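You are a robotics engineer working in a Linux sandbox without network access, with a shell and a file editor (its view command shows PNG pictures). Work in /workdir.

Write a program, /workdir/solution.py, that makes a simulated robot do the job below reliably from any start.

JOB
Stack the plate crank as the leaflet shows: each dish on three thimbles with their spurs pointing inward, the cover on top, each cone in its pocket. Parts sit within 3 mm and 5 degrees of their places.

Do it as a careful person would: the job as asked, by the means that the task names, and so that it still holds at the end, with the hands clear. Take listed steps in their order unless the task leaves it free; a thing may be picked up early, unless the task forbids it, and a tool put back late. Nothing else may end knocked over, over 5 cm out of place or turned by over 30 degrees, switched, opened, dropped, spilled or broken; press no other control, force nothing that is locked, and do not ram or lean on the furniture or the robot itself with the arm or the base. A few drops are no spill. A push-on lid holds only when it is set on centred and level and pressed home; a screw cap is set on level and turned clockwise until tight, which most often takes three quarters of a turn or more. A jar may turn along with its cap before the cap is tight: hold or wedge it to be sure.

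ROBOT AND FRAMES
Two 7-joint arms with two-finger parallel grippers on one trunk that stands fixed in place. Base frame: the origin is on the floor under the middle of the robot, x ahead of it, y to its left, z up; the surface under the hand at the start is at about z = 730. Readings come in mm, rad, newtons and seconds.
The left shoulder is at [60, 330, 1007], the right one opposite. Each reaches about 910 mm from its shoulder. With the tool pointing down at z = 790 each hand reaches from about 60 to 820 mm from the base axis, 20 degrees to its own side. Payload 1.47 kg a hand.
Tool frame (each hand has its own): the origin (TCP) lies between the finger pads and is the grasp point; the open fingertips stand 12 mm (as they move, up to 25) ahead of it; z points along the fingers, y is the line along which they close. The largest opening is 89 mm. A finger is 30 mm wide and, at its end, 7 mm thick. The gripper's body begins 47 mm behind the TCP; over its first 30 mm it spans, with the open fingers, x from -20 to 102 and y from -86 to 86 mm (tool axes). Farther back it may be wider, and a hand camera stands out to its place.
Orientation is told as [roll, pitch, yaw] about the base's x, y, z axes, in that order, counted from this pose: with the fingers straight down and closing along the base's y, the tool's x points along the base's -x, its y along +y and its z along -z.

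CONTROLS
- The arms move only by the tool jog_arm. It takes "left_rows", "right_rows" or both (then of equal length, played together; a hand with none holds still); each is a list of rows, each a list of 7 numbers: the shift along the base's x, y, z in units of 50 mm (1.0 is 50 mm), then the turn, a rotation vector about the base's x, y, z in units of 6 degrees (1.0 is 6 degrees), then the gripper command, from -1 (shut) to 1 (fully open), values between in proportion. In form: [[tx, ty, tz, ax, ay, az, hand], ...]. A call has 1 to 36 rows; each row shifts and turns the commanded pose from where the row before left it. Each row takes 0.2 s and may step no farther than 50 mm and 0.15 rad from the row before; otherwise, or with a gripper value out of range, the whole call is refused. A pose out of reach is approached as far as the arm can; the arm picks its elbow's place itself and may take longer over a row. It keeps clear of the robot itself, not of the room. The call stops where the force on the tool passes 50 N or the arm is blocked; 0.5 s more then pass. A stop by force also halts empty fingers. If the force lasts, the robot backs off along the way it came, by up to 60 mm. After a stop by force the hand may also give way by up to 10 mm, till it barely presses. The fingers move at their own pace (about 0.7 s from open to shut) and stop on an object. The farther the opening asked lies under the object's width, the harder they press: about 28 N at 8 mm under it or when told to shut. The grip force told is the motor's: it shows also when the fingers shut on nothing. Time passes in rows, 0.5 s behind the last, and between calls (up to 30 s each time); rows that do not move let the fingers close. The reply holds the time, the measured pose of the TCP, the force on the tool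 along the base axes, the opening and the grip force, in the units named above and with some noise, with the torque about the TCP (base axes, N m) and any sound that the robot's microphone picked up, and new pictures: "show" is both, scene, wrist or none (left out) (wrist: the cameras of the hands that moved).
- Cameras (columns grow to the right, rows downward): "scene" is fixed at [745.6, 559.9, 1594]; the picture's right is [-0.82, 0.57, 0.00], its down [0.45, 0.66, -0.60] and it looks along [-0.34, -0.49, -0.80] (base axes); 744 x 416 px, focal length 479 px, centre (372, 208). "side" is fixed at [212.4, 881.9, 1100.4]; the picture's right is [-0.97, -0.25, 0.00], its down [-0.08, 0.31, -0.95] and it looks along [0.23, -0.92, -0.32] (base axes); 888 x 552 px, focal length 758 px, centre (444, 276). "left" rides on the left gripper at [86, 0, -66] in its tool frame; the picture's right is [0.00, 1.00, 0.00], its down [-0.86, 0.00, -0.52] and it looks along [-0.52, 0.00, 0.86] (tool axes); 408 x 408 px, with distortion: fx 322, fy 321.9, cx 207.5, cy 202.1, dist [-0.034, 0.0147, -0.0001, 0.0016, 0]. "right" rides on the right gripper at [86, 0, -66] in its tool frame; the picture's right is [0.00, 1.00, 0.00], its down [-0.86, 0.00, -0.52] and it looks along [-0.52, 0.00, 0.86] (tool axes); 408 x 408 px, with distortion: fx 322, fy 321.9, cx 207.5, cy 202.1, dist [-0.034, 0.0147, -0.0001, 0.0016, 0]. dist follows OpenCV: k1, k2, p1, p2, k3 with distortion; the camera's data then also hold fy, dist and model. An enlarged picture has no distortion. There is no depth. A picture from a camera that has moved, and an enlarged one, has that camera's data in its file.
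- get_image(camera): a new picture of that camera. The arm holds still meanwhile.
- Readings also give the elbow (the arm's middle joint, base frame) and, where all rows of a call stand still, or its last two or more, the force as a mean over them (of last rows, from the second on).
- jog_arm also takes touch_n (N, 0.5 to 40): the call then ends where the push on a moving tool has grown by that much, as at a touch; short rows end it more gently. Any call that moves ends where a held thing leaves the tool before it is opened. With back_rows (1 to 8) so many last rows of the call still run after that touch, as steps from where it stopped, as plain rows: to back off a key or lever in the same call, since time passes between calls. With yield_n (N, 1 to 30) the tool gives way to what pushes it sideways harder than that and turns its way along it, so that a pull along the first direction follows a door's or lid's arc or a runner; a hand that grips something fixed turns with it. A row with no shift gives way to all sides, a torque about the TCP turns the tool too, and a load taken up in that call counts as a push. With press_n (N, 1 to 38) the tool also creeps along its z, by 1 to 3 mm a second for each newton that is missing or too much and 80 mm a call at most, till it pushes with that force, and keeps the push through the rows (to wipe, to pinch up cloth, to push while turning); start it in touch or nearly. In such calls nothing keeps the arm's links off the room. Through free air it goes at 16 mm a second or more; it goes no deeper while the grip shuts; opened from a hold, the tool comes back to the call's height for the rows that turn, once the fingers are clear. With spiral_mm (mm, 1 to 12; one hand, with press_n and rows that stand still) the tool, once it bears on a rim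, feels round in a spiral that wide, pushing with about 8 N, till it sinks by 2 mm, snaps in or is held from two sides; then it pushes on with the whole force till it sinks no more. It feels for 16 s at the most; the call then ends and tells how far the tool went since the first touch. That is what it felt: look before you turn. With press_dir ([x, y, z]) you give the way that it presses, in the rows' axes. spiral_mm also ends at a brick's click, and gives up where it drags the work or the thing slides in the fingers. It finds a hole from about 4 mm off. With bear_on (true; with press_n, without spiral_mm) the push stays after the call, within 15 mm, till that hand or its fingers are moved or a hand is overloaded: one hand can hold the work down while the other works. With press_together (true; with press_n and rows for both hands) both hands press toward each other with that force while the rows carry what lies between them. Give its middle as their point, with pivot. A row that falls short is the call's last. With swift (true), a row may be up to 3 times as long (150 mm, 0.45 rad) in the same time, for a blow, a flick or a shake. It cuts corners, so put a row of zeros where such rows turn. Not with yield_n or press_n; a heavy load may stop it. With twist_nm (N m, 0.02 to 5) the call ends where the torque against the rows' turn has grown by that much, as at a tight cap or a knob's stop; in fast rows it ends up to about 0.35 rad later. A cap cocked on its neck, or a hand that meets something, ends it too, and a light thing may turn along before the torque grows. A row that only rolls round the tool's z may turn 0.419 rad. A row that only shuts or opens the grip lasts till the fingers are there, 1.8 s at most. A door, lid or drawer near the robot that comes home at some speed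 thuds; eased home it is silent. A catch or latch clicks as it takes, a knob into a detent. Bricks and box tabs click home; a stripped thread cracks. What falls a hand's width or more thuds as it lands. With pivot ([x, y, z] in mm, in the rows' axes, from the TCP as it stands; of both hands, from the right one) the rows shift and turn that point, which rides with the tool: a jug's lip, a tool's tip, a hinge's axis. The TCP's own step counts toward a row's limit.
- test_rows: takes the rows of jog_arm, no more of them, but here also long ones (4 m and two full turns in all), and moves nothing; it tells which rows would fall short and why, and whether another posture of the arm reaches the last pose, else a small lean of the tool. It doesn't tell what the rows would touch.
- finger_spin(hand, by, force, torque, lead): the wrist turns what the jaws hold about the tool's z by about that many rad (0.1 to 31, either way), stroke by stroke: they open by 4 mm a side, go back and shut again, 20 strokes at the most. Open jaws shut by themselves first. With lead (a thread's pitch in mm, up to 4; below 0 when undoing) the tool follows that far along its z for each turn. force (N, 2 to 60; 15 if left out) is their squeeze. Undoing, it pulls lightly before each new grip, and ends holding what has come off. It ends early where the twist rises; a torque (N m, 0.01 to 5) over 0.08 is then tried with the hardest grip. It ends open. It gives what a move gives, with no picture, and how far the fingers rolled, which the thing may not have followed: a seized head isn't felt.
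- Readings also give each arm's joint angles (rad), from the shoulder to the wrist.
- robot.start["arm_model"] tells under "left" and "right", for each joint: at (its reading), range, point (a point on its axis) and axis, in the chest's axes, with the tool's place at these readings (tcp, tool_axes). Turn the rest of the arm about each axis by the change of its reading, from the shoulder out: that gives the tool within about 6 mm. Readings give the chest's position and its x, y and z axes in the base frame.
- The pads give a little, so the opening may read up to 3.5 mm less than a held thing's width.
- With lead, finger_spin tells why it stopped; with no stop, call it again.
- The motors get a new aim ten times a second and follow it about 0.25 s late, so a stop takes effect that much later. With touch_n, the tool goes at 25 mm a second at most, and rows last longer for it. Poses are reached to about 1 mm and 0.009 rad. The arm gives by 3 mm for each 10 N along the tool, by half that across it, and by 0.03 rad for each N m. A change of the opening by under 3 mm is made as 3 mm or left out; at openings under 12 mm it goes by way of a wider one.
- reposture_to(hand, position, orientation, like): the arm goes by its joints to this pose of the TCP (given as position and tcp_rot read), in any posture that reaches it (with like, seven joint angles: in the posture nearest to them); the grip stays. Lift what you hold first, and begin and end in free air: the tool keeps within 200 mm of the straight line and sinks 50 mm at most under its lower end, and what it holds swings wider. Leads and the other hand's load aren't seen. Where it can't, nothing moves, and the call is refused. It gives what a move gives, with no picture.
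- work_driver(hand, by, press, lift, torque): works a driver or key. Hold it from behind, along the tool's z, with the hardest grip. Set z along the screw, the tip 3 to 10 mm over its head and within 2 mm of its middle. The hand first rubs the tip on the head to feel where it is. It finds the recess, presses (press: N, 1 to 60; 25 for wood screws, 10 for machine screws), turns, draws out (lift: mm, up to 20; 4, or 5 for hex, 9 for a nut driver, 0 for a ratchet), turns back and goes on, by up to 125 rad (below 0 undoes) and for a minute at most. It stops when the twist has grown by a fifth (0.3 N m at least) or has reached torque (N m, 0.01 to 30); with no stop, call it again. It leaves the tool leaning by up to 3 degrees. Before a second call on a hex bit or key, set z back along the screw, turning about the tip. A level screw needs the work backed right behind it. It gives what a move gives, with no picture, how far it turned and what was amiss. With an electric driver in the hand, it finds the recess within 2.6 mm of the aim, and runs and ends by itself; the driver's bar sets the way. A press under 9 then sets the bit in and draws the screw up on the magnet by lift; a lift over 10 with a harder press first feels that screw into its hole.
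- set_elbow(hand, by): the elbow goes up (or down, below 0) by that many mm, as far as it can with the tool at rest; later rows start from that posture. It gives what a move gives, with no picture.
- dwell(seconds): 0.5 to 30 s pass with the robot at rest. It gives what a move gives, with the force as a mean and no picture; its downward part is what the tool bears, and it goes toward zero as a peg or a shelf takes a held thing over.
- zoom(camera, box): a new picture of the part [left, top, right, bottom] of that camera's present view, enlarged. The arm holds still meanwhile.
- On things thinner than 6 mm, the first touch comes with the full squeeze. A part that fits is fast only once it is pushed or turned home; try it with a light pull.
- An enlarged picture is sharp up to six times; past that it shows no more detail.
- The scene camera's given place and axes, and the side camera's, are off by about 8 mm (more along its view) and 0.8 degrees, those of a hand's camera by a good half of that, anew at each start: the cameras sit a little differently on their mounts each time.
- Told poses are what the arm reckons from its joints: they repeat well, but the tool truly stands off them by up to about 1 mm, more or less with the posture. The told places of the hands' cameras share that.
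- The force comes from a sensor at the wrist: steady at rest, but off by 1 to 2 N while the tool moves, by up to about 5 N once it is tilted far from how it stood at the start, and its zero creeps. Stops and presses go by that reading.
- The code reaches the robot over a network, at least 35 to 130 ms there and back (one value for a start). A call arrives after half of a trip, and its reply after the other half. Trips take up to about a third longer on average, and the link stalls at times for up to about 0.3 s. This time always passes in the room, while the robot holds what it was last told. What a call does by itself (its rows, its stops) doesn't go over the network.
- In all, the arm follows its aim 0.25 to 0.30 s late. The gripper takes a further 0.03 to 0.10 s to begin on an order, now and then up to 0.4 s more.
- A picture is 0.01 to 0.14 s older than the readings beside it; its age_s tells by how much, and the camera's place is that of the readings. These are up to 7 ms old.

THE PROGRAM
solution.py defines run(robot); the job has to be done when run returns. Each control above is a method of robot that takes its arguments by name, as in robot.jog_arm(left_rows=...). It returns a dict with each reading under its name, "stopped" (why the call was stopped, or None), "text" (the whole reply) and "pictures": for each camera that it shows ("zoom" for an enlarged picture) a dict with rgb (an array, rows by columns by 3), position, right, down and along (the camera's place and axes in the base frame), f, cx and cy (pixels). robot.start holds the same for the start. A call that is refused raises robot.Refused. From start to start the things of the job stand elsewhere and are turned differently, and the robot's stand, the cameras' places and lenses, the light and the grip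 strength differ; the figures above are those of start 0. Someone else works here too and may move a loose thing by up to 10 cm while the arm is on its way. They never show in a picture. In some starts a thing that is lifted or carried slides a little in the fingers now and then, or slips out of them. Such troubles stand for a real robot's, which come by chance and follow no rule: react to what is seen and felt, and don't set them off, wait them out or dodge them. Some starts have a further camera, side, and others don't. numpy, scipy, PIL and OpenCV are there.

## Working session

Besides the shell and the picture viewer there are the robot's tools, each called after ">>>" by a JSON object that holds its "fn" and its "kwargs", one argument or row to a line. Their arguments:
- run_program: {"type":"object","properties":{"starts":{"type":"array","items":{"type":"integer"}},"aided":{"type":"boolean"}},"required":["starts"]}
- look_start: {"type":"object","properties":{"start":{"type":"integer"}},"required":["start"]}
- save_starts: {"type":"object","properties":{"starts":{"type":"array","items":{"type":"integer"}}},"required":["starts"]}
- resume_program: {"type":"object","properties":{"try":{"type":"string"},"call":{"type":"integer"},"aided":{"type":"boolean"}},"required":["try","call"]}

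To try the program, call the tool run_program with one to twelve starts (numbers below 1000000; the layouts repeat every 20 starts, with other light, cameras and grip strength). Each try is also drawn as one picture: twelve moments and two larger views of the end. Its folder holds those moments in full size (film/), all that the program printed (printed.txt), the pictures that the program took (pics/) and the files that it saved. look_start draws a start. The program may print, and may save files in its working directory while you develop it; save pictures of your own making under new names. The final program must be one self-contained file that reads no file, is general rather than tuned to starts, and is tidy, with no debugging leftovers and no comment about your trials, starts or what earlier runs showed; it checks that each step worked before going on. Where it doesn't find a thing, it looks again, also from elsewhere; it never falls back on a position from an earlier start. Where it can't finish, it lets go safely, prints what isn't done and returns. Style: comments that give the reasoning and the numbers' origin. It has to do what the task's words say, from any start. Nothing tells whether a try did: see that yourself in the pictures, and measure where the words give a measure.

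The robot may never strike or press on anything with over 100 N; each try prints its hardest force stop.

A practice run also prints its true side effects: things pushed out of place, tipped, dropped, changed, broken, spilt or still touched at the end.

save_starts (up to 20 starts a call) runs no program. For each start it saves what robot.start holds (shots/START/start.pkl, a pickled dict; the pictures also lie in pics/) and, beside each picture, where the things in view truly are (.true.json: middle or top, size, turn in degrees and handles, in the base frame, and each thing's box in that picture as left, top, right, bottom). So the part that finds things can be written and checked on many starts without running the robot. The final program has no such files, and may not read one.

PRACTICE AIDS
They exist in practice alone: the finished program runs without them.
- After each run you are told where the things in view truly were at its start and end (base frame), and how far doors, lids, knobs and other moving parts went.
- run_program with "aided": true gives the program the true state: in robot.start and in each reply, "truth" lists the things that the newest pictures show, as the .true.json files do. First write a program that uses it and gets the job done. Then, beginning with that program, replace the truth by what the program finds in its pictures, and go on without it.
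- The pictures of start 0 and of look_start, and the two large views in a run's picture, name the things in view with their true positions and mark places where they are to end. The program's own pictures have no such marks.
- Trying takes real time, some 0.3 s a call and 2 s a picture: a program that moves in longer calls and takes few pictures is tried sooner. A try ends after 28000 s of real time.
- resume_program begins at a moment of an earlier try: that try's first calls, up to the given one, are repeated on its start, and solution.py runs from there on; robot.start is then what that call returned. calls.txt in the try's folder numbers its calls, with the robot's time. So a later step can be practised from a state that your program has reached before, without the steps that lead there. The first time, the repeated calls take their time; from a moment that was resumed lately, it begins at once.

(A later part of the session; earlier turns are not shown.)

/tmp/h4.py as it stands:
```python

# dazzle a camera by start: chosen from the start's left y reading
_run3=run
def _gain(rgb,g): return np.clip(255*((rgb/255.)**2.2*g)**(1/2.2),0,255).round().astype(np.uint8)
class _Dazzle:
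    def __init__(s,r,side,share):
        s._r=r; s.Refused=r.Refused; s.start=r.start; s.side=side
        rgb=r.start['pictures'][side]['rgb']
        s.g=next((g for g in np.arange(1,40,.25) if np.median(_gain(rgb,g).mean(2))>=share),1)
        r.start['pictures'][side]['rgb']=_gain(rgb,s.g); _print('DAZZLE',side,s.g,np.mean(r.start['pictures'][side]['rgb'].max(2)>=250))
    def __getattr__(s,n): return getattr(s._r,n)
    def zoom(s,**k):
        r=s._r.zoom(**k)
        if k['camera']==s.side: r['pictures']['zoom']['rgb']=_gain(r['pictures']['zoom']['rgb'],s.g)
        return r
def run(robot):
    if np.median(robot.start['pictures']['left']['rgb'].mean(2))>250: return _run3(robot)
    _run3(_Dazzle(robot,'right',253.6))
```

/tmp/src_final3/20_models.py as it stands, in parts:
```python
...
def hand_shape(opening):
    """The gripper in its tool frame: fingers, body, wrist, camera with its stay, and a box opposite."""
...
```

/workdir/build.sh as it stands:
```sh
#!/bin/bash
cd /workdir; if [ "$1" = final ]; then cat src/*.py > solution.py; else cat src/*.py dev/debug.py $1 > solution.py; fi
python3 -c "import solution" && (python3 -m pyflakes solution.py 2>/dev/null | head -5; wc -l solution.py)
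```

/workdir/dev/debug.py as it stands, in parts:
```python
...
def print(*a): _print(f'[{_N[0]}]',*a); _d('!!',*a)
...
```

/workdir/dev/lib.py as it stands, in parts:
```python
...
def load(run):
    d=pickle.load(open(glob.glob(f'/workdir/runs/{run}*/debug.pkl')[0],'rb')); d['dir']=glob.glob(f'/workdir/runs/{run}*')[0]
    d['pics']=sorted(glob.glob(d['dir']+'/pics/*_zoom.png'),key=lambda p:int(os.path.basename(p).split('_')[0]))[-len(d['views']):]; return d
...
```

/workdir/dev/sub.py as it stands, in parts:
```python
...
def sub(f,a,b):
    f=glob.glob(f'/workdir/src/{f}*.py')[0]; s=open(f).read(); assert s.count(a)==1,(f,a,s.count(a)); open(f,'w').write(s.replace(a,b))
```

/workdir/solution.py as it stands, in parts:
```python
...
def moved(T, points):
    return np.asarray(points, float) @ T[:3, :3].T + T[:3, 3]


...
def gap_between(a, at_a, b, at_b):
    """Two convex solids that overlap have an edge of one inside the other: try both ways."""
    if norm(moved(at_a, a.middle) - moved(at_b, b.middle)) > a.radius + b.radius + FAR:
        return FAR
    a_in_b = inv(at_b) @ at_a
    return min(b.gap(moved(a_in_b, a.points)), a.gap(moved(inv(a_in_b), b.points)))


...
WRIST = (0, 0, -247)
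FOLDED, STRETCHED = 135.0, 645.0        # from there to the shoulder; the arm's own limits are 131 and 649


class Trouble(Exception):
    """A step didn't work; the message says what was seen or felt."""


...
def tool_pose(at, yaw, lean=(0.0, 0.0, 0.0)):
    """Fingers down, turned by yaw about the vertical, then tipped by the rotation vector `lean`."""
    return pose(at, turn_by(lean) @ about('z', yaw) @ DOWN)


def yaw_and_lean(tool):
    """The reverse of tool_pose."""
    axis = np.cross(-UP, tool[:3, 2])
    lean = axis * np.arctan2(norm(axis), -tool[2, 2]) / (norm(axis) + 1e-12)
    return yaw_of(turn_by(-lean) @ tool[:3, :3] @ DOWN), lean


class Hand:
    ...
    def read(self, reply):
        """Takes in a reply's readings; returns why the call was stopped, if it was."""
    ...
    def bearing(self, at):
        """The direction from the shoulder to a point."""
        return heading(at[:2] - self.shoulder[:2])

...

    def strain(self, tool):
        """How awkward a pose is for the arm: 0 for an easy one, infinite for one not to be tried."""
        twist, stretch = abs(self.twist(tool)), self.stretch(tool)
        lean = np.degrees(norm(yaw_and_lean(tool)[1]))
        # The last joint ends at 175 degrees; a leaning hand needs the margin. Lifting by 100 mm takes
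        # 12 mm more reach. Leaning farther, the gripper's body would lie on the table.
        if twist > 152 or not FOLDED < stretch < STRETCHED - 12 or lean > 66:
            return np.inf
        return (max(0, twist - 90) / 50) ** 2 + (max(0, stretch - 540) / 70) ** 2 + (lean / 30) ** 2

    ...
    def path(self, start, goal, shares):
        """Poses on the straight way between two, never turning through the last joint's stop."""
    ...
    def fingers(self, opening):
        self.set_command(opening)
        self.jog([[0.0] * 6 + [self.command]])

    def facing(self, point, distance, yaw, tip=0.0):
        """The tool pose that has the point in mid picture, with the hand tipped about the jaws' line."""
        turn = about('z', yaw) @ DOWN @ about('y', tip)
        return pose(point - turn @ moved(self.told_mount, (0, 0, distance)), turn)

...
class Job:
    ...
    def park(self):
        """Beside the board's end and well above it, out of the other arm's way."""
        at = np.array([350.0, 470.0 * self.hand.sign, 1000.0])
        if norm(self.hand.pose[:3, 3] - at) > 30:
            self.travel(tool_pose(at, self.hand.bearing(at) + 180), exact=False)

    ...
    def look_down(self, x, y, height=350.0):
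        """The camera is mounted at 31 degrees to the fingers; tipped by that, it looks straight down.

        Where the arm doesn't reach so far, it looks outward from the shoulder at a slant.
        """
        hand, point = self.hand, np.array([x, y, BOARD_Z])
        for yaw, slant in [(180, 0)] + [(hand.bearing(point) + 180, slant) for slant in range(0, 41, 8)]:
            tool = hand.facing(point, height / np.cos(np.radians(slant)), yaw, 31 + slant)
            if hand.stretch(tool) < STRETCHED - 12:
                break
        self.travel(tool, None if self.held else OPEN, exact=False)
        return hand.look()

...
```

>>> {"fn": "run_program", "kwargs": {
  "starts": [170,171,183,186],
  "aided": true
}}

```text
start 170: the program ran to its end; ended at 50 s after 35 calls; force stops 1, the hardest at 58 N; side effects: none; picture: runs/057_start170/film.png
truly, at the start (base frame, mm): crank base middle [367.0, -41.0, 754.0], turned -91.0 degrees; kiln thimble middle [270.0, -215.0, 761.0], turned -25.0 degrees; kiln thimble middle [488.0, -154.0, 761.0], turned 168.0 degrees; kiln thimble middle [442.0, -174.0, 761.0], turned -165.0 degrees; glazed dish middle [268.0, 301.0, 750.0], turned 54.0 degrees; kiln thimble middle [273.0, -274.0, 761.0], turned 105.0 degrees; kiln thimble middle [332.0, -272.0, 761.0], turned 84.0 degrees; kiln thimble middle [470.0, -263.0, 761.0], turned 29.0 degrees; glazed dish middle [418.0, 148.0, 750.0], turned -91.0 degrees; kiln thimble middle [260.0, -365.0, 761.0], turned 28.0 degrees; kiln thimble middle [322.0, -393.0, 761.0], turned 70.0 degrees; kiln thimble middle [558.0, -329.0, 761.0], turned -128.0 degrees; glazed dish middle [293.0, 150.0, 750.0], turned -91.0 degrees; kiln thimble middle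 [395.0, -300.0, 761.0], turned 2.0 degrees; kiln thimble middle [562.0, -398.0, 761.0], turned -106.0 degrees; kiln thimble middle [432.0, -363.0, 761.0], turned 112.0 degrees
truly, at the end (base frame, mm): crank base middle [367.0, -41.0, 754.0], turned -91.0 degrees; kiln thimble middle [270.0, -215.0, 761.0], turned -25.0 degrees; kiln thimble middle [488.0, -154.0, 761.0], turned 168.0 degrees; kiln thimble middle [442.0, -174.0, 761.0], turned -165.0 degrees; glazed dish middle [268.0, 301.0, 750.0], turned 54.0 degrees; kiln thimble middle [273.0, -274.0, 761.0], turned 105.0 degrees; kiln thimble middle [332.0, -272.0, 761.0], turned 84.0 degrees; kiln thimble middle [470.0, -263.0, 761.0], turned 29.0 degrees; glazed dish middle [418.0, 148.0, 750.0], turned -91.0 degrees; kiln thimble middle [260.0, -365.0, 761.0], turned 28.0 degrees; kiln thimble middle [322.0, -393.0, 761.0], turned 70.0 degrees; kiln thimble middle [558.0, -329.0, 761.0], turned -128.0 degrees; glazed dish middle [293.0, 150.0, 750.0], turned -91.0 degrees; kiln thimble middle [395.0, -300.0, 761.0], turned 2.0 degrees; kiln thimble middle [562.0, -398.0, 761.0], turned -106.0 degrees; kiln thimble middle [432.0, -363.0, 761.0], turned 112.0 degrees
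DAZZLE right 6.0 0.8030324875048058
[28] Stopping: the left hand ended 109 mm from its goal (stopped in row 3 (right hand): the force on the tool passed its limit at 58 N (the readings are from after the stop) (hand on the other arm); the commanded pose is now the measured one). Not done: thimble, thimble, thimble, blue dish, thimble, thimble, thimble, green dish, thimble, thimble, thimble, pink dish, thimble, thimble, thimble, white dish, cover, orange cone, yellow cone, purple cone

start 171: the program ran to its end; ended at 50 s after 36 calls; force stops 1, the hardest at 63 N; side effects: none; picture: runs/057_start171/film.png
truly, at the start (base frame, mm): crank base middle [551.0, -88.0, 754.0], turned 16.0 degrees; kiln thimble middle [444.0, -255.0, 761.0], turned 44.0 degrees; kiln thimble middle [506.0, -250.0, 761.0], turned 133.0 degrees; kiln thimble middle [563.0, -260.0, 761.0], turned -31.0 degrees; glazed dish middle [390.0, 294.0, 750.0], turned 133.0 degrees; kiln thimble middle [400.0, -176.0, 761.0], turned 167.0 degrees; kiln thimble middle [508.0, -323.0, 761.0], turned 144.0 degrees; kiln thimble middle [582.0, -321.0, 761.0], turned 131.0 degrees; glazed dish middle [560.0, 107.0, 750.0], turned -89.0 degrees; kiln thimble middle [460.0, -394.0, 761.0], turned 52.0 degrees; kiln thimble middle [535.0, -400.0, 761.0], turned 11.0 degrees; kiln thimble middle [690.0, -469.0, 761.0], turned -101.0 degrees; glazed dish middle [435.0, 104.0, 750.0], turned -89.0 degrees; kiln thimble middle [386.0, -346.0, 761.0], turned 103.0 degrees; kiln thimble middle [585.0, -412.0, 761.0], turned 127.0 degrees; kiln thimble middle [550.0, -493.0, 761.0], turned 164.0 degrees
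truly, at the end (base frame, mm): crank base middle [551.0, -88.0, 754.0], turned 16.0 degrees; kiln thimble middle [444.0, -255.0, 761.0], turned 44.0 degrees; kiln thimble middle [506.0, -250.0, 761.0], turned 133.0 degrees; kiln thimble middle [563.0, -260.0, 761.0], turned -31.0 degrees; glazed dish middle [390.0, 294.0, 750.0], turned 133.0 degrees; kiln thimble middle [400.0, -176.0, 761.0], turned 167.0 degrees; kiln thimble middle [508.0, -323.0, 761.0], turned 144.0 degrees; kiln thimble middle [582.0, -321.0, 761.0], turned 131.0 degrees; glazed dish middle [560.0, 107.0, 750.0], turned -89.0 degrees; kiln thimble middle [460.0, -394.0, 761.0], turned 52.0 degrees; kiln thimble middle [535.0, -400.0, 761.0], turned 11.0 degrees; kiln thimble middle [690.0, -469.0, 761.0], turned -101.0 degrees; glazed dish middle [435.0, 104.0, 750.0], turned -89.0 degrees; kiln thimble middle [386.0, -346.0, 761.0], turned 103.0 degrees; kiln thimble middle [585.0, -412.0, 761.0], turned 127.0 degrees; kiln thimble middle [550.0, -493.0, 761.0], turned 164.0 degrees
DAZZLE right 6.0 0.7858455882352942
[28] Stopping: the left hand ended 109 mm from its goal (stopped in row 3 (right hand): the force on the tool passed its limit at 63 N (the readings are from after the stop) (hand on the other arm); the commanded pose is now the measured one). Not done: thimble, thimble, thimble, blue dish, thimble, thimble, thimble, green dish, thimble, thimble, thimble, pink dish, thimble, thimble, thimble, white dish, cover, orange cone, yellow cone, purple cone

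start 183: the program ran to its end; ended at 51 s after 36 calls; force stops 1, the hardest at 56 N; side effects: none; picture: runs/057_start183/film.png
truly, at the start (base frame, mm): crank base middle [454.0, -104.0, 754.0], turned -7.0 degrees; kiln thimble middle [355.0, -343.0, 761.0], turned 145.0 degrees; kiln thimble middle [374.0, -284.0, 761.0], turned 82.0 degrees; kiln thimble middle [597.0, -171.0, 761.0], turned -117.0 degrees; glazed dish middle [382.0, 233.0, 750.0], turned 90.0 degrees; kiln thimble middle [406.0, -359.0, 761.0], turned -7.0 degrees; kiln thimble middle [476.0, -363.0, 761.0], turned 12.0 degrees; kiln thimble middle [535.0, -302.0, 761.0], turned 143.0 degrees; glazed dish middle [524.0, 59.0, 750.0], turned -91.0 degrees; kiln thimble middle [374.0, -436.0, 761.0], turned 116.0 degrees; kiln thimble middle [506.0, -439.0, 761.0], turned 172.0 degrees; kiln thimble middle [627.0, -540.0, 761.0], turned 152.0 degrees; glazed dish middle [399.0, 62.0, 750.0], turned -91.0 degrees; kiln thimble middle [556.0, -435.0, 761.0], turned 161.0 degrees; kiln thimble middle [662.0, -460.0, 761.0], turned -104.0 degrees; kiln thimble middle [340.0, -515.0, 761.0], turned 163.0 degrees
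truly, at the end (base frame, mm): crank base middle [454.0, -104.0, 754.0], turned -7.0 degrees; kiln thimble middle [355.0, -343.0, 761.0], turned 145.0 degrees; kiln thimble middle [374.0, -284.0, 761.0], turned 82.0 degrees; kiln thimble middle [597.0, -171.0, 761.0], turned -117.0 degrees; glazed dish middle [382.0, 233.0, 750.0], turned 90.0 degrees; kiln thimble middle [406.0, -359.0, 761.0], turned -7.0 degrees; kiln thimble middle [476.0, -363.0, 761.0], turned 12.0 degrees; kiln thimble middle [535.0, -302.0, 761.0], turned 143.0 degrees; glazed dish middle [524.0, 59.0, 750.0], turned -91.0 degrees; kiln thimble middle [374.0, -436.0, 761.0], turned 116.0 degrees; kiln thimble middle [506.0, -439.0, 761.0], turned 172.0 degrees; kiln thimble middle [627.0, -540.0, 761.0], turned 152.0 degrees; glazed dish middle [399.0, 62.0, 750.0], turned -91.0 degrees; kiln thimble middle [556.0, -435.0, 761.0], turned 161.0 degrees; kiln thimble middle [662.0, -460.0, 761.0], turned -104.0 degrees; kiln thimble middle [340.0, -515.0, 761.0], turned 163.0 degrees
DAZZLE right 7.0 0.7398716839677048
[27] Stopping: the left hand ended 108 mm from its goal (stopped in row 3 (left hand): the force on the tool passed its limit at 56 N (the readings are from after the stop) (hand on the other arm); the commanded pose is now the measured one). Not done: thimble, thimble, thimble, blue dish, thimble, thimble, thimble, green dish, thimble, thimble, thimble, pink dish, thimble, thimble, thimble, white dish, cover, orange cone, yellow cone, purple cone

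start 186: the program ran to its end; ended at 51 s after 34 calls; force stops 1, the hardest at 58 N; side effects: none; picture: runs/057_start186/film.png
truly, at the start (base frame, mm): crank base middle [417.0, -85.0, 754.0], turned -90.0 degrees; kiln thimble middle [322.0, -270.0, 761.0], turned -113.0 degrees; kiln thimble middle [410.0, -226.0, 761.0], turned -128.0 degrees; kiln thimble middle [481.0, -220.0, 761.0], turned 55.0 degrees; glazed dish middle [327.0, 261.0, 750.0], turned 134.0 degrees; kiln thimble middle [421.0, -328.0, 761.0], turned -107.0 degrees; kiln thimble middle [544.0, -178.0, 761.0], turned -154.0 degrees; kiln thimble middle [495.0, -301.0, 761.0], turned 134.0 degrees; glazed dish middle [590.0, 43.0, 750.0], turned 23.0 degrees; kiln thimble middle [288.0, -433.0, 761.0], turned 153.0 degrees; kiln thimble middle [400.0, -408.0, 761.0], turned 79.0 degrees; kiln thimble middle [308.0, -364.0, 761.0], turned 46.0 degrees; glazed dish middle [340.0, 105.0, 750.0], turned -90.0 degrees; kiln thimble middle [323.0, -491.0, 761.0], turned -164.0 degrees; kiln thimble middle [402.0, -465.0, 761.0], turned 115.0 degrees; kiln thimble middle [548.0, -460.0, 761.0], turned 58.0 degrees
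truly, at the end (base frame, mm): crank base middle [417.0, -85.0, 754.0], turned -90.0 degrees; kiln thimble middle [322.0, -270.0, 761.0], turned -113.0 degrees; kiln thimble middle [410.0, -226.0, 761.0], turned -128.0 degrees; kiln thimble middle [481.0, -220.0, 761.0], turned 55.0 degrees; glazed dish middle [327.0, 261.0, 750.0], turned 134.0 degrees; kiln thimble middle [421.0, -328.0, 761.0], turned -107.0 degrees; kiln thimble middle [544.0, -178.0, 761.0], turned -154.0 degrees; kiln thimble middle [495.0, -301.0, 761.0], turned 134.0 degrees; glazed dish middle [590.0, 43.0, 750.0], turned 23.0 degrees; kiln thimble middle [288.0, -433.0, 761.0], turned 153.0 degrees; kiln thimble middle [400.0, -408.0, 761.0], turned 79.0 degrees; kiln thimble middle [308.0, -364.0, 761.0], turned 46.0 degrees; glazed dish middle [340.0, 105.0, 750.0], turned -90.0 degrees; kiln thimble middle [323.0, -491.0, 761.0], turned -164.0 degrees; kiln thimble middle [402.0, -465.0, 761.0], turned 115.0 degrees; kiln thimble middle [548.0, -460.0, 761.0], turned 58.0 degrees
DAZZLE right 6.75 0.8394848135332564
[27] Stopping: the left hand ended 108 mm from its goal (stopped in row 3 (right hand): the force on the tool passed its limit at 58 N (the readings are from after the stop) (hand on the other arm); the commanded pose is now the measured one). Not done: thimble, thimble, thimble, blue dish, thimble, thimble, thimble, green dish, thimble, thimble, thimble, pink dish, thimble, thimble, thimble, white dish, cover, orange cone, yellow cone, purple cone
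```

```bash
cd /workdir && cat runs/057_start170/debug.txt | cut -c1-330; python3 - <<'E'
import pickle,numpy as np
np.set_printoptions(linewidth=250,suppress=True,precision=0)
d=pickle.load(open('/workdir/runs/057_start170/debug.pkl','rb'))
for a in d['arms']: print(np.array(a,float))
E
cat src/60_grasps.py
```

```text
[28 39s] STOP stopped in row 3 (right hand): the force on the tool passed its limit at 58 N (the readings are from after the stop) (hand on the other arm); the commanded pose is now the measured one [([415.9, -399.0, 987.8], 89.0)]
[28 39s] !! Stopping: the left hand ended 109 mm from its goal (stopped in row 3 (right hand): the force on the tool passed its limit at 58 N (the readings are from after the stop) (hand on the other arm); the commanded pose is now the measured one). Not done: thimble, thimble, thimble, blue dish, thimble, thimble, thimble, gree
[   1.    0.  474.  457. 1008.   85.  287. 1300.  -69.  -13.   48.  119.   10.   70.  154.  376. -183. 1058.  -12. -360. 1294.   23.  -25.    1.  126.    1.   79.  -93.]
[   2.    0.  474.  457. 1008.   85.  287. 1300.  -69.  -13.   48.  119.   10.   70.  154.  363. -327. 1058.  -65. -336. 1277.    2.  -35.   -1.  133.   -1.   81.  -46.]
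[   3.    0.  474.  457. 1008.   85.  287. 1300.  -69.  -13.   48.  119.   10.   70.  154.  350. -470. 1058.  -38. -297. 1286.  -21.  -30.   -4.  130.   -2.   81.    2.]
[   4.    0.  474.  457. 1008.   85.  287. 1300.  -69.  -13.   48.  119.   10.   70.  154.  350. -469. 1000.  -39. -296. 1286.  -21.  -31.   -4.  140.   -3.   71.    2.]
[   5.    0.  438.  333. 1009.   -4.  216. 1274.  -46.  -33.   38.  136.   24.   65.  116.  350. -469. 1000.  -39. -297. 1286.  -21.  -31.   -4.  140.   -3.   71.    2.]
[   6.    1.  438.  333. 1008.  -14.  268. 1289.  -28.  -28.   23.  136.   13.   62.  125.  350. -469. 1000.  -39. -297. 1286.  -21.  -31.   -4.  140.   -3.   71.    2.]
[   7.    0.  403.  207. 1007.  -78.  285. 1267.   -8.  -38.   27.  145.   14.   55.   97.  350. -469. 1000.  -39. -296. 1286.  -21.  -31.   -4.  140.   -3.   71.    2.]
[   8.    1.  403.  208. 1007.  -70.  316. 1274.    1.  -36.   19.  145.    7.   54.  103.  350. -470. 1000.  -39. -297. 1286.  -21.  -31.   -4.  140.   -3.   71.    2.]
[   9.    0.  368.   82. 1008.  -61.  334. 1279.   14.  -32.   28.  143.    0.   48.   83.  350. -470. 1000.  -39. -297. 1286.  -21.  -31.   -4.  140.   -3.   71.    2.]
[  10.    1.  368.   83. 1008.  -43.  356. 1285.   24.  -30.   20.  143.   -7.   49.   89.  350. -470. 1000.  -39. -297. 1286.  -21.  -31.   -4.  140.   -3.   71.    2.]
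[  11.    0.  332.  -41. 1008.   11.  322. 1301.   28.  -16.   34.  131.  -24.   49.   76.  350. -470. 1000.  -39. -297. 1286.  -21.  -31.   -4.  140.   -3.   71.    2.]
[  12.    0.  332.  -40.  989.   16.  319. 1301.   27.  -15.   35.  133.  -26.   47.   78.  350. -470. 1000.  -39. -297. 1286.  -21.  -31.   -4.  140.   -3.   71.    2.]
[  14.    0.  447.  -41.  990.   91.  290. 1300.   20.   -1.   31.  122.  -35.   44.   74.  350. -470. 1000.  -39. -297. 1286.  -21.  -31.   -4.  140.   -3.   71.    2.]
[  15.    0.  563.  -41.  989.  172.  270. 1276.   17.   16.   27.  104.  -40.   45.   67.  350. -470. 1000.  -39. -297. 1286.  -21.  -31.   -4.  140.   -3.   71.    2.]
[  17.    0.  568. -138.  989.  220.  245. 1243.   19.   28.   32.   89.  -37.   44.   42.  350. -470. 1000.  -39. -297. 1286.  -21.  -31.   -4.  140.   -3.   71.    2.]
[  18.    0.  573. -233.  989.  261.  209. 1190.   23.   44.   38.   71.  -36.   44.   18.  350. -470. 1000.  -39. -297. 1286.  -21.  -31.   -4.  140.   -3.   71.    2.]
[  20.    1.  574. -232.  990.  222.  178. 1206.   41.   38.   10.   72.   -9.   39.    4.  350. -470. 1000.  -39. -297. 1286.  -21.  -31.   -4.  140.   -3.   71.    2.]
[  21.    0.  453. -247.  990.  150.  167. 1239.   62.   29.   -3.   83.  -21.   47.   48.  350. -470. 1000.  -39. -297. 1286.  -21.  -31.   -4.  140.   -3.   71.    2.]
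[  22.    0.  332. -261.  989.   98.  148. 1240.   80.   28.   -7.   81.  -30.   64.   85.  350. -470. 1000.  -39. -297. 1286.  -21.  -31.   -4.  140.   -3.   71.    2.]
[  24.    0.  354. -406.  990.  178.  131. 1194.   56.   41.   17.   74.  -19.   24.   11.  348. -478. 1002.  -37. -300. 1287.  -21.  -30.   -7.  139.   -0.   71.   -0.]
[  25.    0.  351. -409.  990.  175.  126. 1191.   57.   42.   16.   72.  -19.   27.   12.  346. -480. 1000.  -37. -301. 1287.  -21.  -30.   -9.  139.    1.   71.   -2.]
[  27.    0.  401. -400.  984.  183.  124. 1183.   56.   44.   12.   71.  -22.   24.   13.  354. -469. 1002.  -37. -297. 1286.  -21.  -30.   -4.  139.   -2.   70.    3.]
[  28.    0.  416. -399.  988.  189.  129. 1185.   55.   43.   12.   75.  -22.   14.   14.  367. -466. 1008.  -35. -297. 1287.  -21.  -30.   -3.  138.   -2.   69.    6.]
[  29.    0.  416. -399. 1000.  187.  131. 1188.   55.   43.   12.   74.  -22.   15.   14.  368. -466. 1009.  -35. -298. 1287.  -20.  -30.   -3.  138.   -1.   69.    6.]
[  30.    0.  405. -254. 1001.  158.  231. 1270.   36.   18.   24.  109.  -11.   14.    6.  367. -466. 1008.  -35. -297. 1287.  -20.  -30.   -3.  138.   -2.   69.    5.]
[  31.    0.  394. -109. 1000.   71.  297. 1303.   20.   -5.   31.  129.   21.   24.  -17.  367. -466. 1008.  -35. -297. 1287.  -20.  -30.   -3.  138.   -2.   69.    5.]
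[  32.    0.  383.   36. 1001.  -16.  335. 1295.   17.  -24.   20.  141.   28.   42.  -23.  367. -466. 1008.  -35. -297. 1287.  -20.  -30.   -3.  138.   -2.   69.    5.]
[  33.    0.  372.  181. 1000.  -71.  339. 1274.    8.  -36.   10.  147.   21.   59.  -19.  367. -466. 1008.  -35. -297. 1287.  -20.  -30.   -3.  138.   -2.   69.    5.]
[  34.    0.  361.  325. 1000.  -78.  307. 1270.   -8.  -38.    3.  146.   10.   70.  -10.  367. -466. 1008.  -35. -297. 1287.  -20.  -30.   -3.  138.   -2.   69.    5.]
[  35.    0.  350.  470. 1000.  -35.  292. 1287.  -23.  -30.   -2.  139.   -1.   71.    1.  367. -466. 1008.  -35. -297. 1287.  -20.  -30.   -3.  138.   -2.   69.    5.]

# ----------------------------------------------------------------------------------------------
# Choosing a grasp that suits both the place where a part lies and the place where it goes
# ----------------------------------------------------------------------------------------------

# Costs only rank the options: 1 is a slight drawback, and 3 one that is worth a detour.
# tool: the tool's pose in the part's frame; width: what the jaws then hold; opening: before that.
Grasp = collections.namedtuple('Grasp', 'cost tool width opening')
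Move = collections.namedtuple('Move', 'cost hand grasp start goal')


def grasps(point, azimuth, width, play, floor, top, leans, slides=(0,), cost=0.0):
    """Level jaws on an upright line through `point`, with the camera toward `azimuth`.

    The jaws come down `play` mm clear of each side. The fingers reach down to the height `floor`
    and the gripped faces end at `top`; they have to hold at least 4 mm. The hand may lean about
    the jaws' line, and the part may sit `slide` mm off the middle of the 31 mm pads.
    """
    for lean, slide in itertools.product(leans, slides):
        turn = about('z', azimuth + 180) @ DOWN @ about('y', lean)
        height = floor + 15.5 * abs(turn[2, 0]) + slide * turn[2, 0]
        if top - height >= 4:
            lost = (height - floor) / (top - floor)
            tool = pose((*point, height) - turn @ (slide, 0, fingertips(0)), turn)
            yield Grasp(cost + 3 * lost + abs(slide) / 20, tool, width, width + 2 * play)


def placing_grasps():
    """Grasps that hold a part in a well-known pose and leave it free to go into its place."""
    table = collections.defaultdict(list)
    # A thimble: the tips stay 3 mm above the spur. With the spur about 60 degrees to one side, the
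    # camera sees both it and the peg below; from 90 degrees on, a finger hides it.
    for azimuth in range(-75, 76, 15):
        table['thimble'] += grasps((0, 0), azimuth, 22, 7, SPUR_TOP + 3, 29, (0, -15, 15, -30, 30),
                                   cost=((abs(azimuth) - 60) / 50) ** 2)
    # A dish is wider than the jaws open, so they pinch its wall. The flat inner pad meets it with
    # its edges, 37 mm from the middle, and the outer one at 45 mm. The tips stay 3 mm over its floor.
    for azimuth in (-90, 90):
        table['dish'] += grasps((41, 0), azimuth, 8, 8, 7.5, 16.5, (0, -10, 10))
    # The cover: by its knob, with the tips 3 mm above its arms.
    for azimuth in range(0, 360, 15):
        table['cover'] += grasps((0, 0), azimuth, 25.5, 7, 10.5, 25, (0, -15, 15))
    # A cone: by its foot, with the tips 2 mm above the rack. One pad lies on a slanted side, which
    # settles at 16 degrees, and the other on the far corner; or both lie on the parallel sides.
    leans, slides = (0, -8, 8, -15, 15, -22, 22, -30, 30), (0, -5, 5, -9, 9)
    for half_turn in (0, 180):
        for side in (-1, 1):
            table['cone'] += grasps((4.9, -side), half_turn + 16.1 * side, 21, 5, 7.5, 15.5, leans, slides)
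        table['cone'] += grasps((0, 0), half_turn + 90, 16, 5, 7.5, 15.5, leans, slides)
    return table


def makeshift_grasps():
    """Grasps that only serve to bring a part to a spot where a placing grasp gets at it."""
    table = collections.defaultdict(list)
    # A cone whose foot is hemmed in: by its spire, one pad on a face and one on the far edge.
    for (point, azimuth), half_turn in itertools.product((((-1, 0), 90), ((1, -2), 31), ((1, 2), -31)), (0, 180)):
        table['cone'] += grasps(point, azimuth + half_turn, 9.5, 8, 19, 57, (0, -15, 15, -30, 30), cost=2.0)
    # A fallen part: across its axis, with the tips 2 mm above the ground and clear of the spur or
    # the foot. A hand that leans toward the part's top can stand it up by leaning the other way;
    # with the camera underneath it can lean 35 degrees at most. In a tight spot: end to end.
    # Each way (azimuth, lean) has its own height on the part, at which the pads' middle crosses it.
    ways = (0, 0), (180, 0), (0, -28), (0, -35), (180, 55), (180, 62)
    for kind, width, heights in (('thimble', 22, (28, 28, 21, 18, 13, 12)), ('cone', 9.5, (34, 34, 32, 31, 27, 25))):
        for rest in RESTS[kind][1:]:
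            own = [grasp for (azimuth, lean), height in zip(ways, heights)
                   for grasp in grasps(moved(rest, (0, 0, height))[:2], azimuth, width, 7, 2, 40, [lean])]
            own += [grasp for azimuth in (-90, 90)
                    for grasp in grasps((0, 0), azimuth, 2 * SHAPES[kind].half[2], 6, 2, 40, [0], (0, -9, 9), 2.0)]
            table[kind] += [grasp._replace(tool=inv(rest) @ grasp.tool) for grasp in own]
    return table


PLACING, MAKESHIFT = placing_grasps(), makeshift_grasps()
# Turns about its own axis that leave a part as it is: where it lies, and in its place. A dish's
# grip (its +x side) has to come down between two columns, which stand at 60, 180 and 300 degrees.
ALIKE = {'dish': range(0, 360, 15)}
ALIKE_IN_PLACE = {'dish': (0, 120, 240), 'cover': (0, 120, 240)}


def crowding(bench, tool, opening, but, room=4.0):
    """How tight it is for a hand that comes straight down to this pose; infinite if it can't.

    The `room` needed covers a part's measured place (2 mm), the arm (1 mm) and the hand's model.
    From 14 mm on, more room is no better.
    """
    # The wrist's bend stands out 120 mm from the hand's model; the wall is 300 mm behind the board.
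    wrist = moved(tool, WRIST)
    if bench.inside_board(wrist) < -170 or any(norm(t.corners - wrist, axis=1).min() < 120 for t in bench.stack):
        return np.inf
    shape = hand_shape(round(opening))
    # Heights are known better than outlines, so 3 mm less room will do underneath.
    gaps = bench.gaps(shape, lifted(tool, 3), but)
    for height in (20, 45, 80):
        if gaps.min() >= room:
            gaps = np.minimum(gaps, bench.gaps(shape, lifted(tool, height), but))
    return np.sum((np.maximum(0, 14 - gaps) / 6) ** 2) if gaps.min() >= room else np.inf


def choose_move(bench, hands, thing, offered, goals, shunned, reaches):
    """The easiest way to take a part to one of the goals with one of the offered grasps, or None.

    `hands` and `goals` pair each with a cost of its own; `shunned` are tool poses that have failed,
    and none is tried a third time. `reaches`, if given, has the last word on whether a hand can
    follow a list of poses.
    """
    starts = [thing.pose @ flat(yaw=yaw) for yaw in ALIKE.get(thing.kind, [0])]
    options = []
    for (cost, hand), grasp in itertools.product(hands, offered):
        # The jaws' line has to be within 24 degrees of level, or one finger meets the ground first.
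        takes, puts = ([(extra + hand.strain(at @ grasp.tool), at) for extra, at in end
                        if abs((at @ grasp.tool)[2, 1]) < 0.4] for end in ([(0, at) for at in starts], goals))
        options += [Move(cost + grasp.cost + a + b, hand, grasp, start, goal)
                    for (a, start), (b, goal) in itertools.product(takes, puts) if a + b < np.inf]
    options.sort(key=lambda move: move.cost)
    known, out_of_reach = {}, collections.defaultdict(set)

    def tightness(move, at):
        """The further cost of one end of a move."""
        key = id(at), id(move.grasp)
        if key in out_of_reach[move.hand]:
            return np.inf
        if key not in known:
            tool = at @ move.grasp.tool
            repeats = sum(alike(tool, bad, doubt(12, 12, 10, 20)) for bad in shunned)
            known[key] = crowding(bench, tool, move.grasp.opening, thing) + 3 * repeats if repeats < 2 else np.inf
        # Where an arm has fallen short, the like poses will mostly be out of its reach as well.
        return known[key] + 0.3 * len(out_of_reach[move.hand])

    for _ in range(20):
        # The room round the hand is slow to work out, so only for options that may still win.
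        best, least = None, np.inf
        for move in options:
            cost = move.cost
            if cost >= least:
                break
            cost += tightness(move, move.start)
            if cost < least and cost + tightness(move, move.goal) < least:
                best, least = move, cost + tightness(move, move.goal)
        if best is None:
            return None
        take, put = best.start @ best.grasp.tool, best.goal @ best.grasp.tool
        way = [lifted(take, 100), take, lifted(take, 100), lifted(put, 60), put]
        if not reaches or reaches(best.hand, way):
            return best._replace(cost=least)
        end = best.goal if reaches(best.hand, way[:2]) else best.start
        out_of_reach[best.hand].add((id(end), id(best.grasp)))
    return None
```

View /workdir/runs/057_start170/film.png

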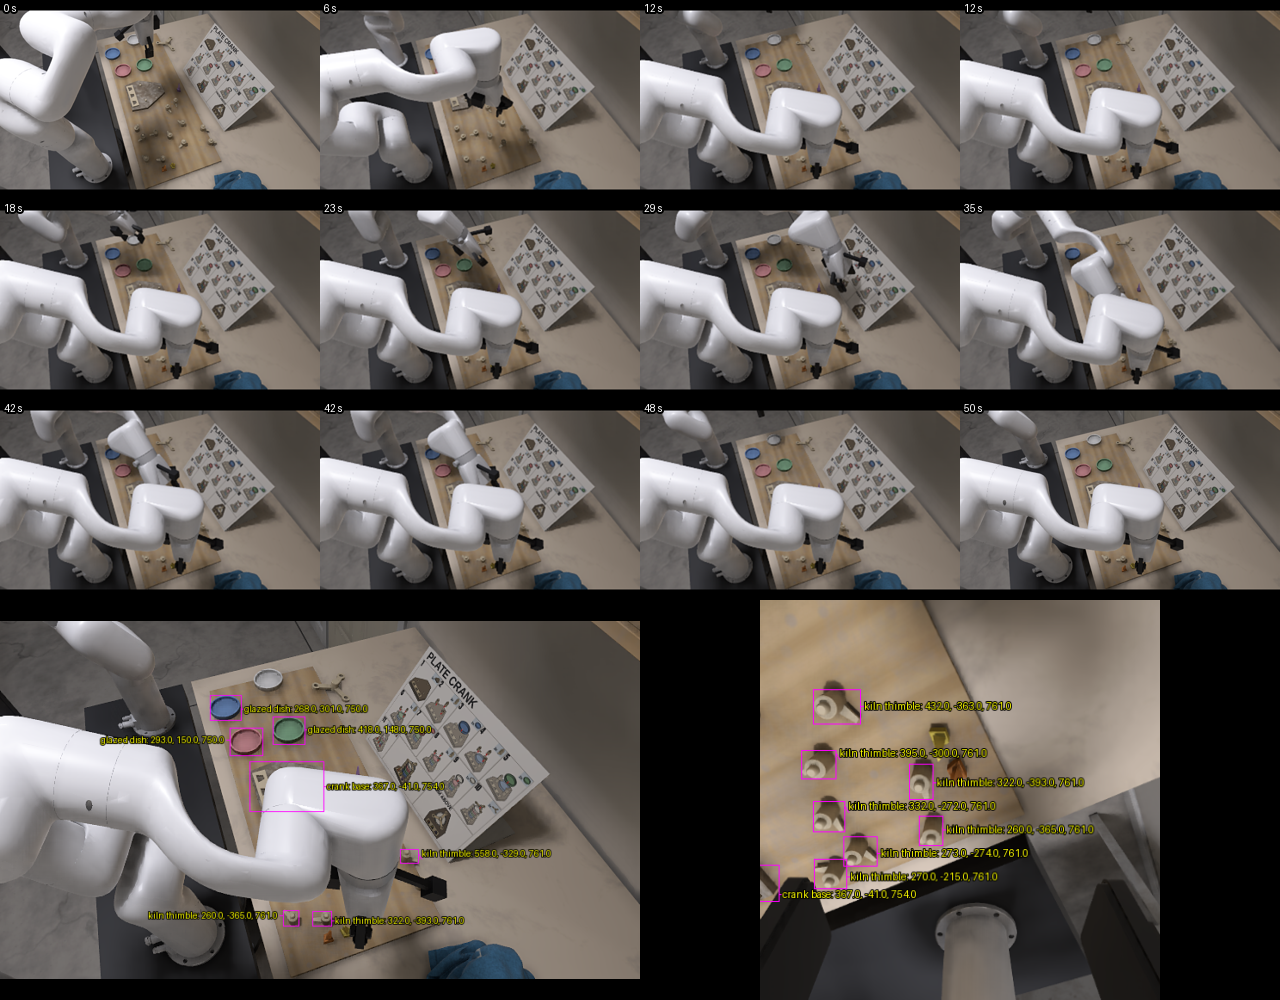

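```bash
cd /workdir && grep -n "def hand_shape" -A22 src/20_models.py && python3 - <<'E'
exec(open('dev/sub.py').read())
sub('40',"""FOLDED, STRETCHED = 135.0, 645.0        # from there to the shoulder; the arm's own limits are 131 and 649
""","""FOLDED, STRETCHED = 135.0, 645.0        # from there to the shoulder; the arm's own limits are 131 and 649
# A hand waits this far to its own side. The other one stays 200 mm short of that, since the robot
# doesn't keep them apart by itself, and each stands out by 86 mm beside its fingers.
WAITING = 470.0
ACROSS = WAITING - 200
""")
sub('40','''    def strain(self, tool):
        """How awkward a pose is for the arm: 0 for an easy one, infinite for one not to be tried."""
        twist, stretch = abs(self.twist(tool)), self.stretch(tool)
        lean = np.degrees(norm(yaw_and_lean(tool)[1]))
        # The last joint ends at 175 degrees; a leaning hand needs the margin. Lifting by 100 mm takes
        # 12 mm more reach. Leaning farther, the gripper's body would lie on the table.
        if twist > 152 or not FOLDED < stretch < STRETCHED - 12 or lean > 66:
            return np.inf
''','''    def in_range(self, tool):
        """Whether the arm may go there. Lifting by 100 mm takes 12 mm more reach."""
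        across = -self.sign * moved(tool, [(0, 0, 0), WRIST])[:, 1]
        return FOLDED < self.stretch(tool) < STRETCHED - 12 and across.max() < ACROSS

    def strain(self, tool):
        """How awkward a pose is for the arm: 0 for an easy one, infinite for one not to be tried."""
        twist, stretch = abs(self.twist(tool)), self.stretch(tool)
        lean = np.degrees(norm(yaw_and_lean(tool)[1]))
        # The last joint ends at 175 degrees; a leaning hand needs the margin. Leaning farther, the
        # gripper's body would lie on the table.
        if twist > 152 or lean > 66 or not self.in_range(tool):
            return np.inf
''')
sub('70',"at = np.array([350.0, 470.0 * self.hand.sign, 1000.0])","at = np.array([350.0, WAITING * self.hand.sign, 1000.0])")
sub('70',"""for slant in range(0, 41, 8)]:""","""for slant in range(0, 49, 8)]:""")
sub('70',"""            if hand.stretch(tool) < STRETCHED - 12:
                break
""","""            if hand.in_range(tool):
                break
""")
sub('70',"Where the arm doesn't reach so far, it looks outward from the shoulder at a slant.","Where the arm can't go so far, it looks outward from the shoulder at a slant.")
E
./build.sh final; python3 - <<'E'
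import pickle,sys,numpy as np
sys.path.insert(0,'/workdir')
import solution as S
class R: 
    start=pickle.load(open('/workdir/shots/1000/start.pkl','rb')); Refused=Exception
j=S.Job(R)
for hand in (j.left,j.right):
  other=j.right if hand is j.left else j.left
  at=np.array([350,470*other.sign,1000.]); park=S.tool_pose(at,other.bearing(at)+180)
  worst=[]
  for shift in (0,70,-70,60,-60):
    for y in (-40,-260,-480,370,150):
      for x in (370,600):
        point=np.array([x+shift/2,y+shift,S.BOARD_Z])
        for yaw, slant in [(180, 0)] + [(hand.bearing(point) + 180, slant) for slant in range(0, 49, 8)]:
            tool = hand.facing(point, 350 / np.cos(np.radians(slant)), yaw, 31 + slant)
            if hand.in_range(tool): break
        g=S.gap_between(S.hand_shape(89),tool,S.hand_shape(89),park)
        if slant or g<100 or yaw!=180: print(hand.side,point[:2],slant,hand.in_range(tool),tool[:3,3].round(),round(g))
E
```

```text
91:def hand_shape(opening):
92-    """The gripper in its tool frame: fingers, body, wrist, camera with its stay, and a box opposite."""
93-    return Shape(finger_solids(opening) + [
94-        np.vstack([block((-22, 22), (-51, 51), [-47]), block((-37, 37), (-47, 47), [-150])]),
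95-        block((-55, 55), (-55, 55), (-300, -150)),
96-        np.vstack([block((74, 108), (-16, 16), (-100, -60)), block([36], (-16, 16), (-128, -116))]),
97-        block((-56, -32), (-17, 17), (-118, -78))], step=4)
98-
99-
100-SHAPES = {'base': base_shape(), 'thimble': thimble_shape(), 'dish': dish_shape(), 'cover': cover_shape(),
101-          'cone': cone_shape(), 'leaflet': leaflet_shape(),
102-          'table': Shape([block((100, 1000), (-900, 900), (-30, 0))], step=500),
103-          'board': Shape([block((-170, 170), (-440, 440), (0, BOARD_Z - TABLE_Z))], step=5)}
104-
105-
106-def on_its_side(kind, azimuth):
107-    """A part that has fallen over toward this side of itself: its axis along +x, its middle over the origin."""
108-    down = about('z', azimuth)[:, 0]
109-    turn = np.array([UP, np.cross(UP, down), -down])
110-    return pose((-SHAPES[kind].middle[2], 0, (SHAPES[kind].corners @ down).max()), turn)
111-
112-
113-# The ways in which a part can rest on a flat top; the angles follow from the sizes above. A thimble
1951 solution.py
left [370. -40.] 0 True [331. -40. 989.] 25
left [600. -40.] 0 True [561. -40. 989.] 25
left [ 370. -260.] 0 True [ 331. -260.  989.] 25
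left [ 600. -260.] 0 True [ 574. -232.  989.] 25
left [ 370. -480.] 40 True [ 278. -240.  989.] 25
left [ 600. -480.] 40 True [ 457. -266.  989.] 25
left [370. 370.] 0 True [331. 370. 989.] 25
left [600. 370.] 0 True [561. 370. 989.] 25
left [370. 150.] 0 True [331. 150. 989.] 25
left [600. 150.] 0 True [561. 150. 989.] 25
left [405.  30.] 0 True [366.  30. 989.] 25
left [635.  30.] 0 True [596.  30. 989.] 25
left [ 405. -190.] 0 True [ 366. -190.  989.] 25
left [ 635. -190.] 0 True [ 596. -190.  989.] 25
left [ 405. -410.] 32 True [ 321. -232.  985.] 25
left [ 635. -410.] 32 True [ 514. -255.  985.] 25
left [405. 440.] 0 True [366. 440. 989.] 25
left [635. 440.] 0 True [596. 440. 989.] 25
left [405. 220.] 0 True [366. 220. 989.] 25
left [635. 220.] 0 True [596. 220. 989.] 25
left [ 335. -110.] 0 True [ 296. -110.  989.] 25
left [ 565. -110.] 0 True [ 526. -110.  989.] 25
left [ 335. -330.] 8 True [ 306. -263.  985.] 25
left [ 565. -330.] 16 True [ 498. -244.  983.] 25
left [ 335. -550.] 48 True [ 234. -228.  995.] 25
left [ 565. -550.] 48 True [ 396. -257.  995.] 25
left [335. 300.] 0 True [296. 300. 989.] 25
left [565. 300.] 0 True [526. 300. 989.] 25
left [335.  80.] 0 True [296.  80. 989.] 25
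left [565.  80.] 0 True [526.  80. 989.] 25
left [400.  20.] 0 True [361.  20. 989.] 25
left [630.  20.] 0 True [591.  20. 989.] 25
left [ 400. -200.] 0 True [ 361. -200.  989.] 25
left [ 630. -200.] 0 True [ 591. -200.  989.] 25
left [ 400. -420.] 32 True [ 318. -241.  985.] 25
left [ 630. -420.] 32 True [ 510. -264.  985.] 25
left [400. 430.] 0 True [361. 430. 989.] 25
left [630. 430.] 0 True [591. 430. 989.] 25
left [400. 210.] 0 True [361. 210. 989.] 25
left [630. 210.] 0 True [591. 210. 989.] 25
left [ 340. -100.] 0 True [ 301. -100.  989.] 25
left [ 570. -100.] 0 True [ 531. -100.  989.] 25
left [ 340. -320.] 8 True [ 311. -253.  985.] 25
left [ 570. -320.] 8 True [ 524. -263.  985.] 25
left [ 340. -540.] 48 True [ 236. -219.  995.] 25
left [ 570. -540.] 48 True [ 399. -249.  995.] 25
left [340. 310.] 0 True [301. 310. 989.] 25
left [570. 310.] 0 True [531. 310. 989.] 25
left [340.  90.] 0 True [301.  90. 989.] 25
left [570.  90.] 0 True [531.  90. 989.] 25
right [370. -40.] 0 True [331. -40. 991.] 25
right [600. -40.] 0 True [561. -40. 991.] 25
right [ 370. -260.] 0 True [ 331. -260.  991.] 25
right [ 600. -260.] 0 True [ 561. -260.  991.] 25
right [ 370. -480.] 0 True [ 331. -480.  991.] 25
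right [ 600. -480.] 0 True [ 561. -480.  991.] 25
right [370. 370.] 16 True [326. 270. 984.] 25
right [600. 370.] 24 True [508. 251. 984.] 25
right [370. 150.] 0 True [331. 150. 991.] 25
right [600. 150.] 0 True [561. 150. 991.] 25
right [405.  30.] 0 True [366.  30. 991.] 25
right [635.  30.] 0 True [596.  30. 991.] 25
right [ 405. -190.] 0 True [ 366. -190.  991.] 25
right [ 635. -190.] 0 True [ 596. -190.  991.] 25
right [ 405. -410.] 0 True [ 366. -410.  991.] 25
right [ 635. -410.] 0 True [ 596. -410.  991.] 25
right [405. 440.] 32 True [324. 260. 986.] 25
right [635. 440.] 40 True [481. 233. 990.] 25
right [405. 220.] 0 True [366. 220. 991.] 25
right [635. 220.] 0 True [607. 193. 991.] 25
right [ 335. -110.] 0 True [ 296. -110.  991.] 25
right [ 565. -110.] 0 True [ 526. -110.  991.] 25
right [ 335. -330.] 0 True [ 296. -330.  991.] 25
right [ 565. -330.] 0 True [ 526. -330.  991.] 25
right [ 335. -550.] 0 True [ 296. -550.  991.] 25
right [ 565. -550.] 0 True [ 526. -550.  991.] 25
right [335. 300.] 0 True [319. 265. 991.] 25
right [565. 300.] 0 True [541. 270. 991.] 25
right [335.  80.] 0 True [296.  80. 991.] 25
right [565.  80.] 0 True [526.  80. 991.] 25
right [400.  20.] 0 True [361.  20. 991.] 25
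right [630.  20.] 0 True [591.  20. 991.] 25
right [ 400. -200.] 0 True [ 361. -200.  991.] 25
right [ 630. -200.] 0 True [ 591. -200.  991.] 25
right [ 400. -420.] 0 True [ 361. -420.  991.] 25
right [ 630. -420.] 0 True [ 591. -420.  991.] 25
right [400. 430.] 32 True [319. 250. 986.] 25
right [630. 430.] 40 True [475. 224. 990.] 25
right [400. 210.] 0 True [361. 210. 991.] 25
right [630. 210.] 0 True [591. 210. 991.] 25
right [ 340. -100.] 0 True [ 301. -100.  991.] 25
right [ 570. -100.] 0 True [ 531. -100.  991.] 25
right [ 340. -320.] 0 True [ 301. -320.  991.] 25
right [ 570. -320.] 0 True [ 531. -320.  991.] 25
right [ 340. -540.] 0 True [ 301. -540.  991.] 25
right [ 570. -540.] 0 True [ 531. -540.  991.] 25
right [340. 310.] 8 True [310. 243. 986.] 25
right [570. 310.] 8 True [524. 253. 986.] 25
right [340.  90.] 0 True [301.  90. 991.] 25
right [570.  90.] 0 True [531.  90. 991.] 25
```

```bash
cd /workdir && ./build.sh /tmp/h4.py
```

```text
2032 solution.py
```

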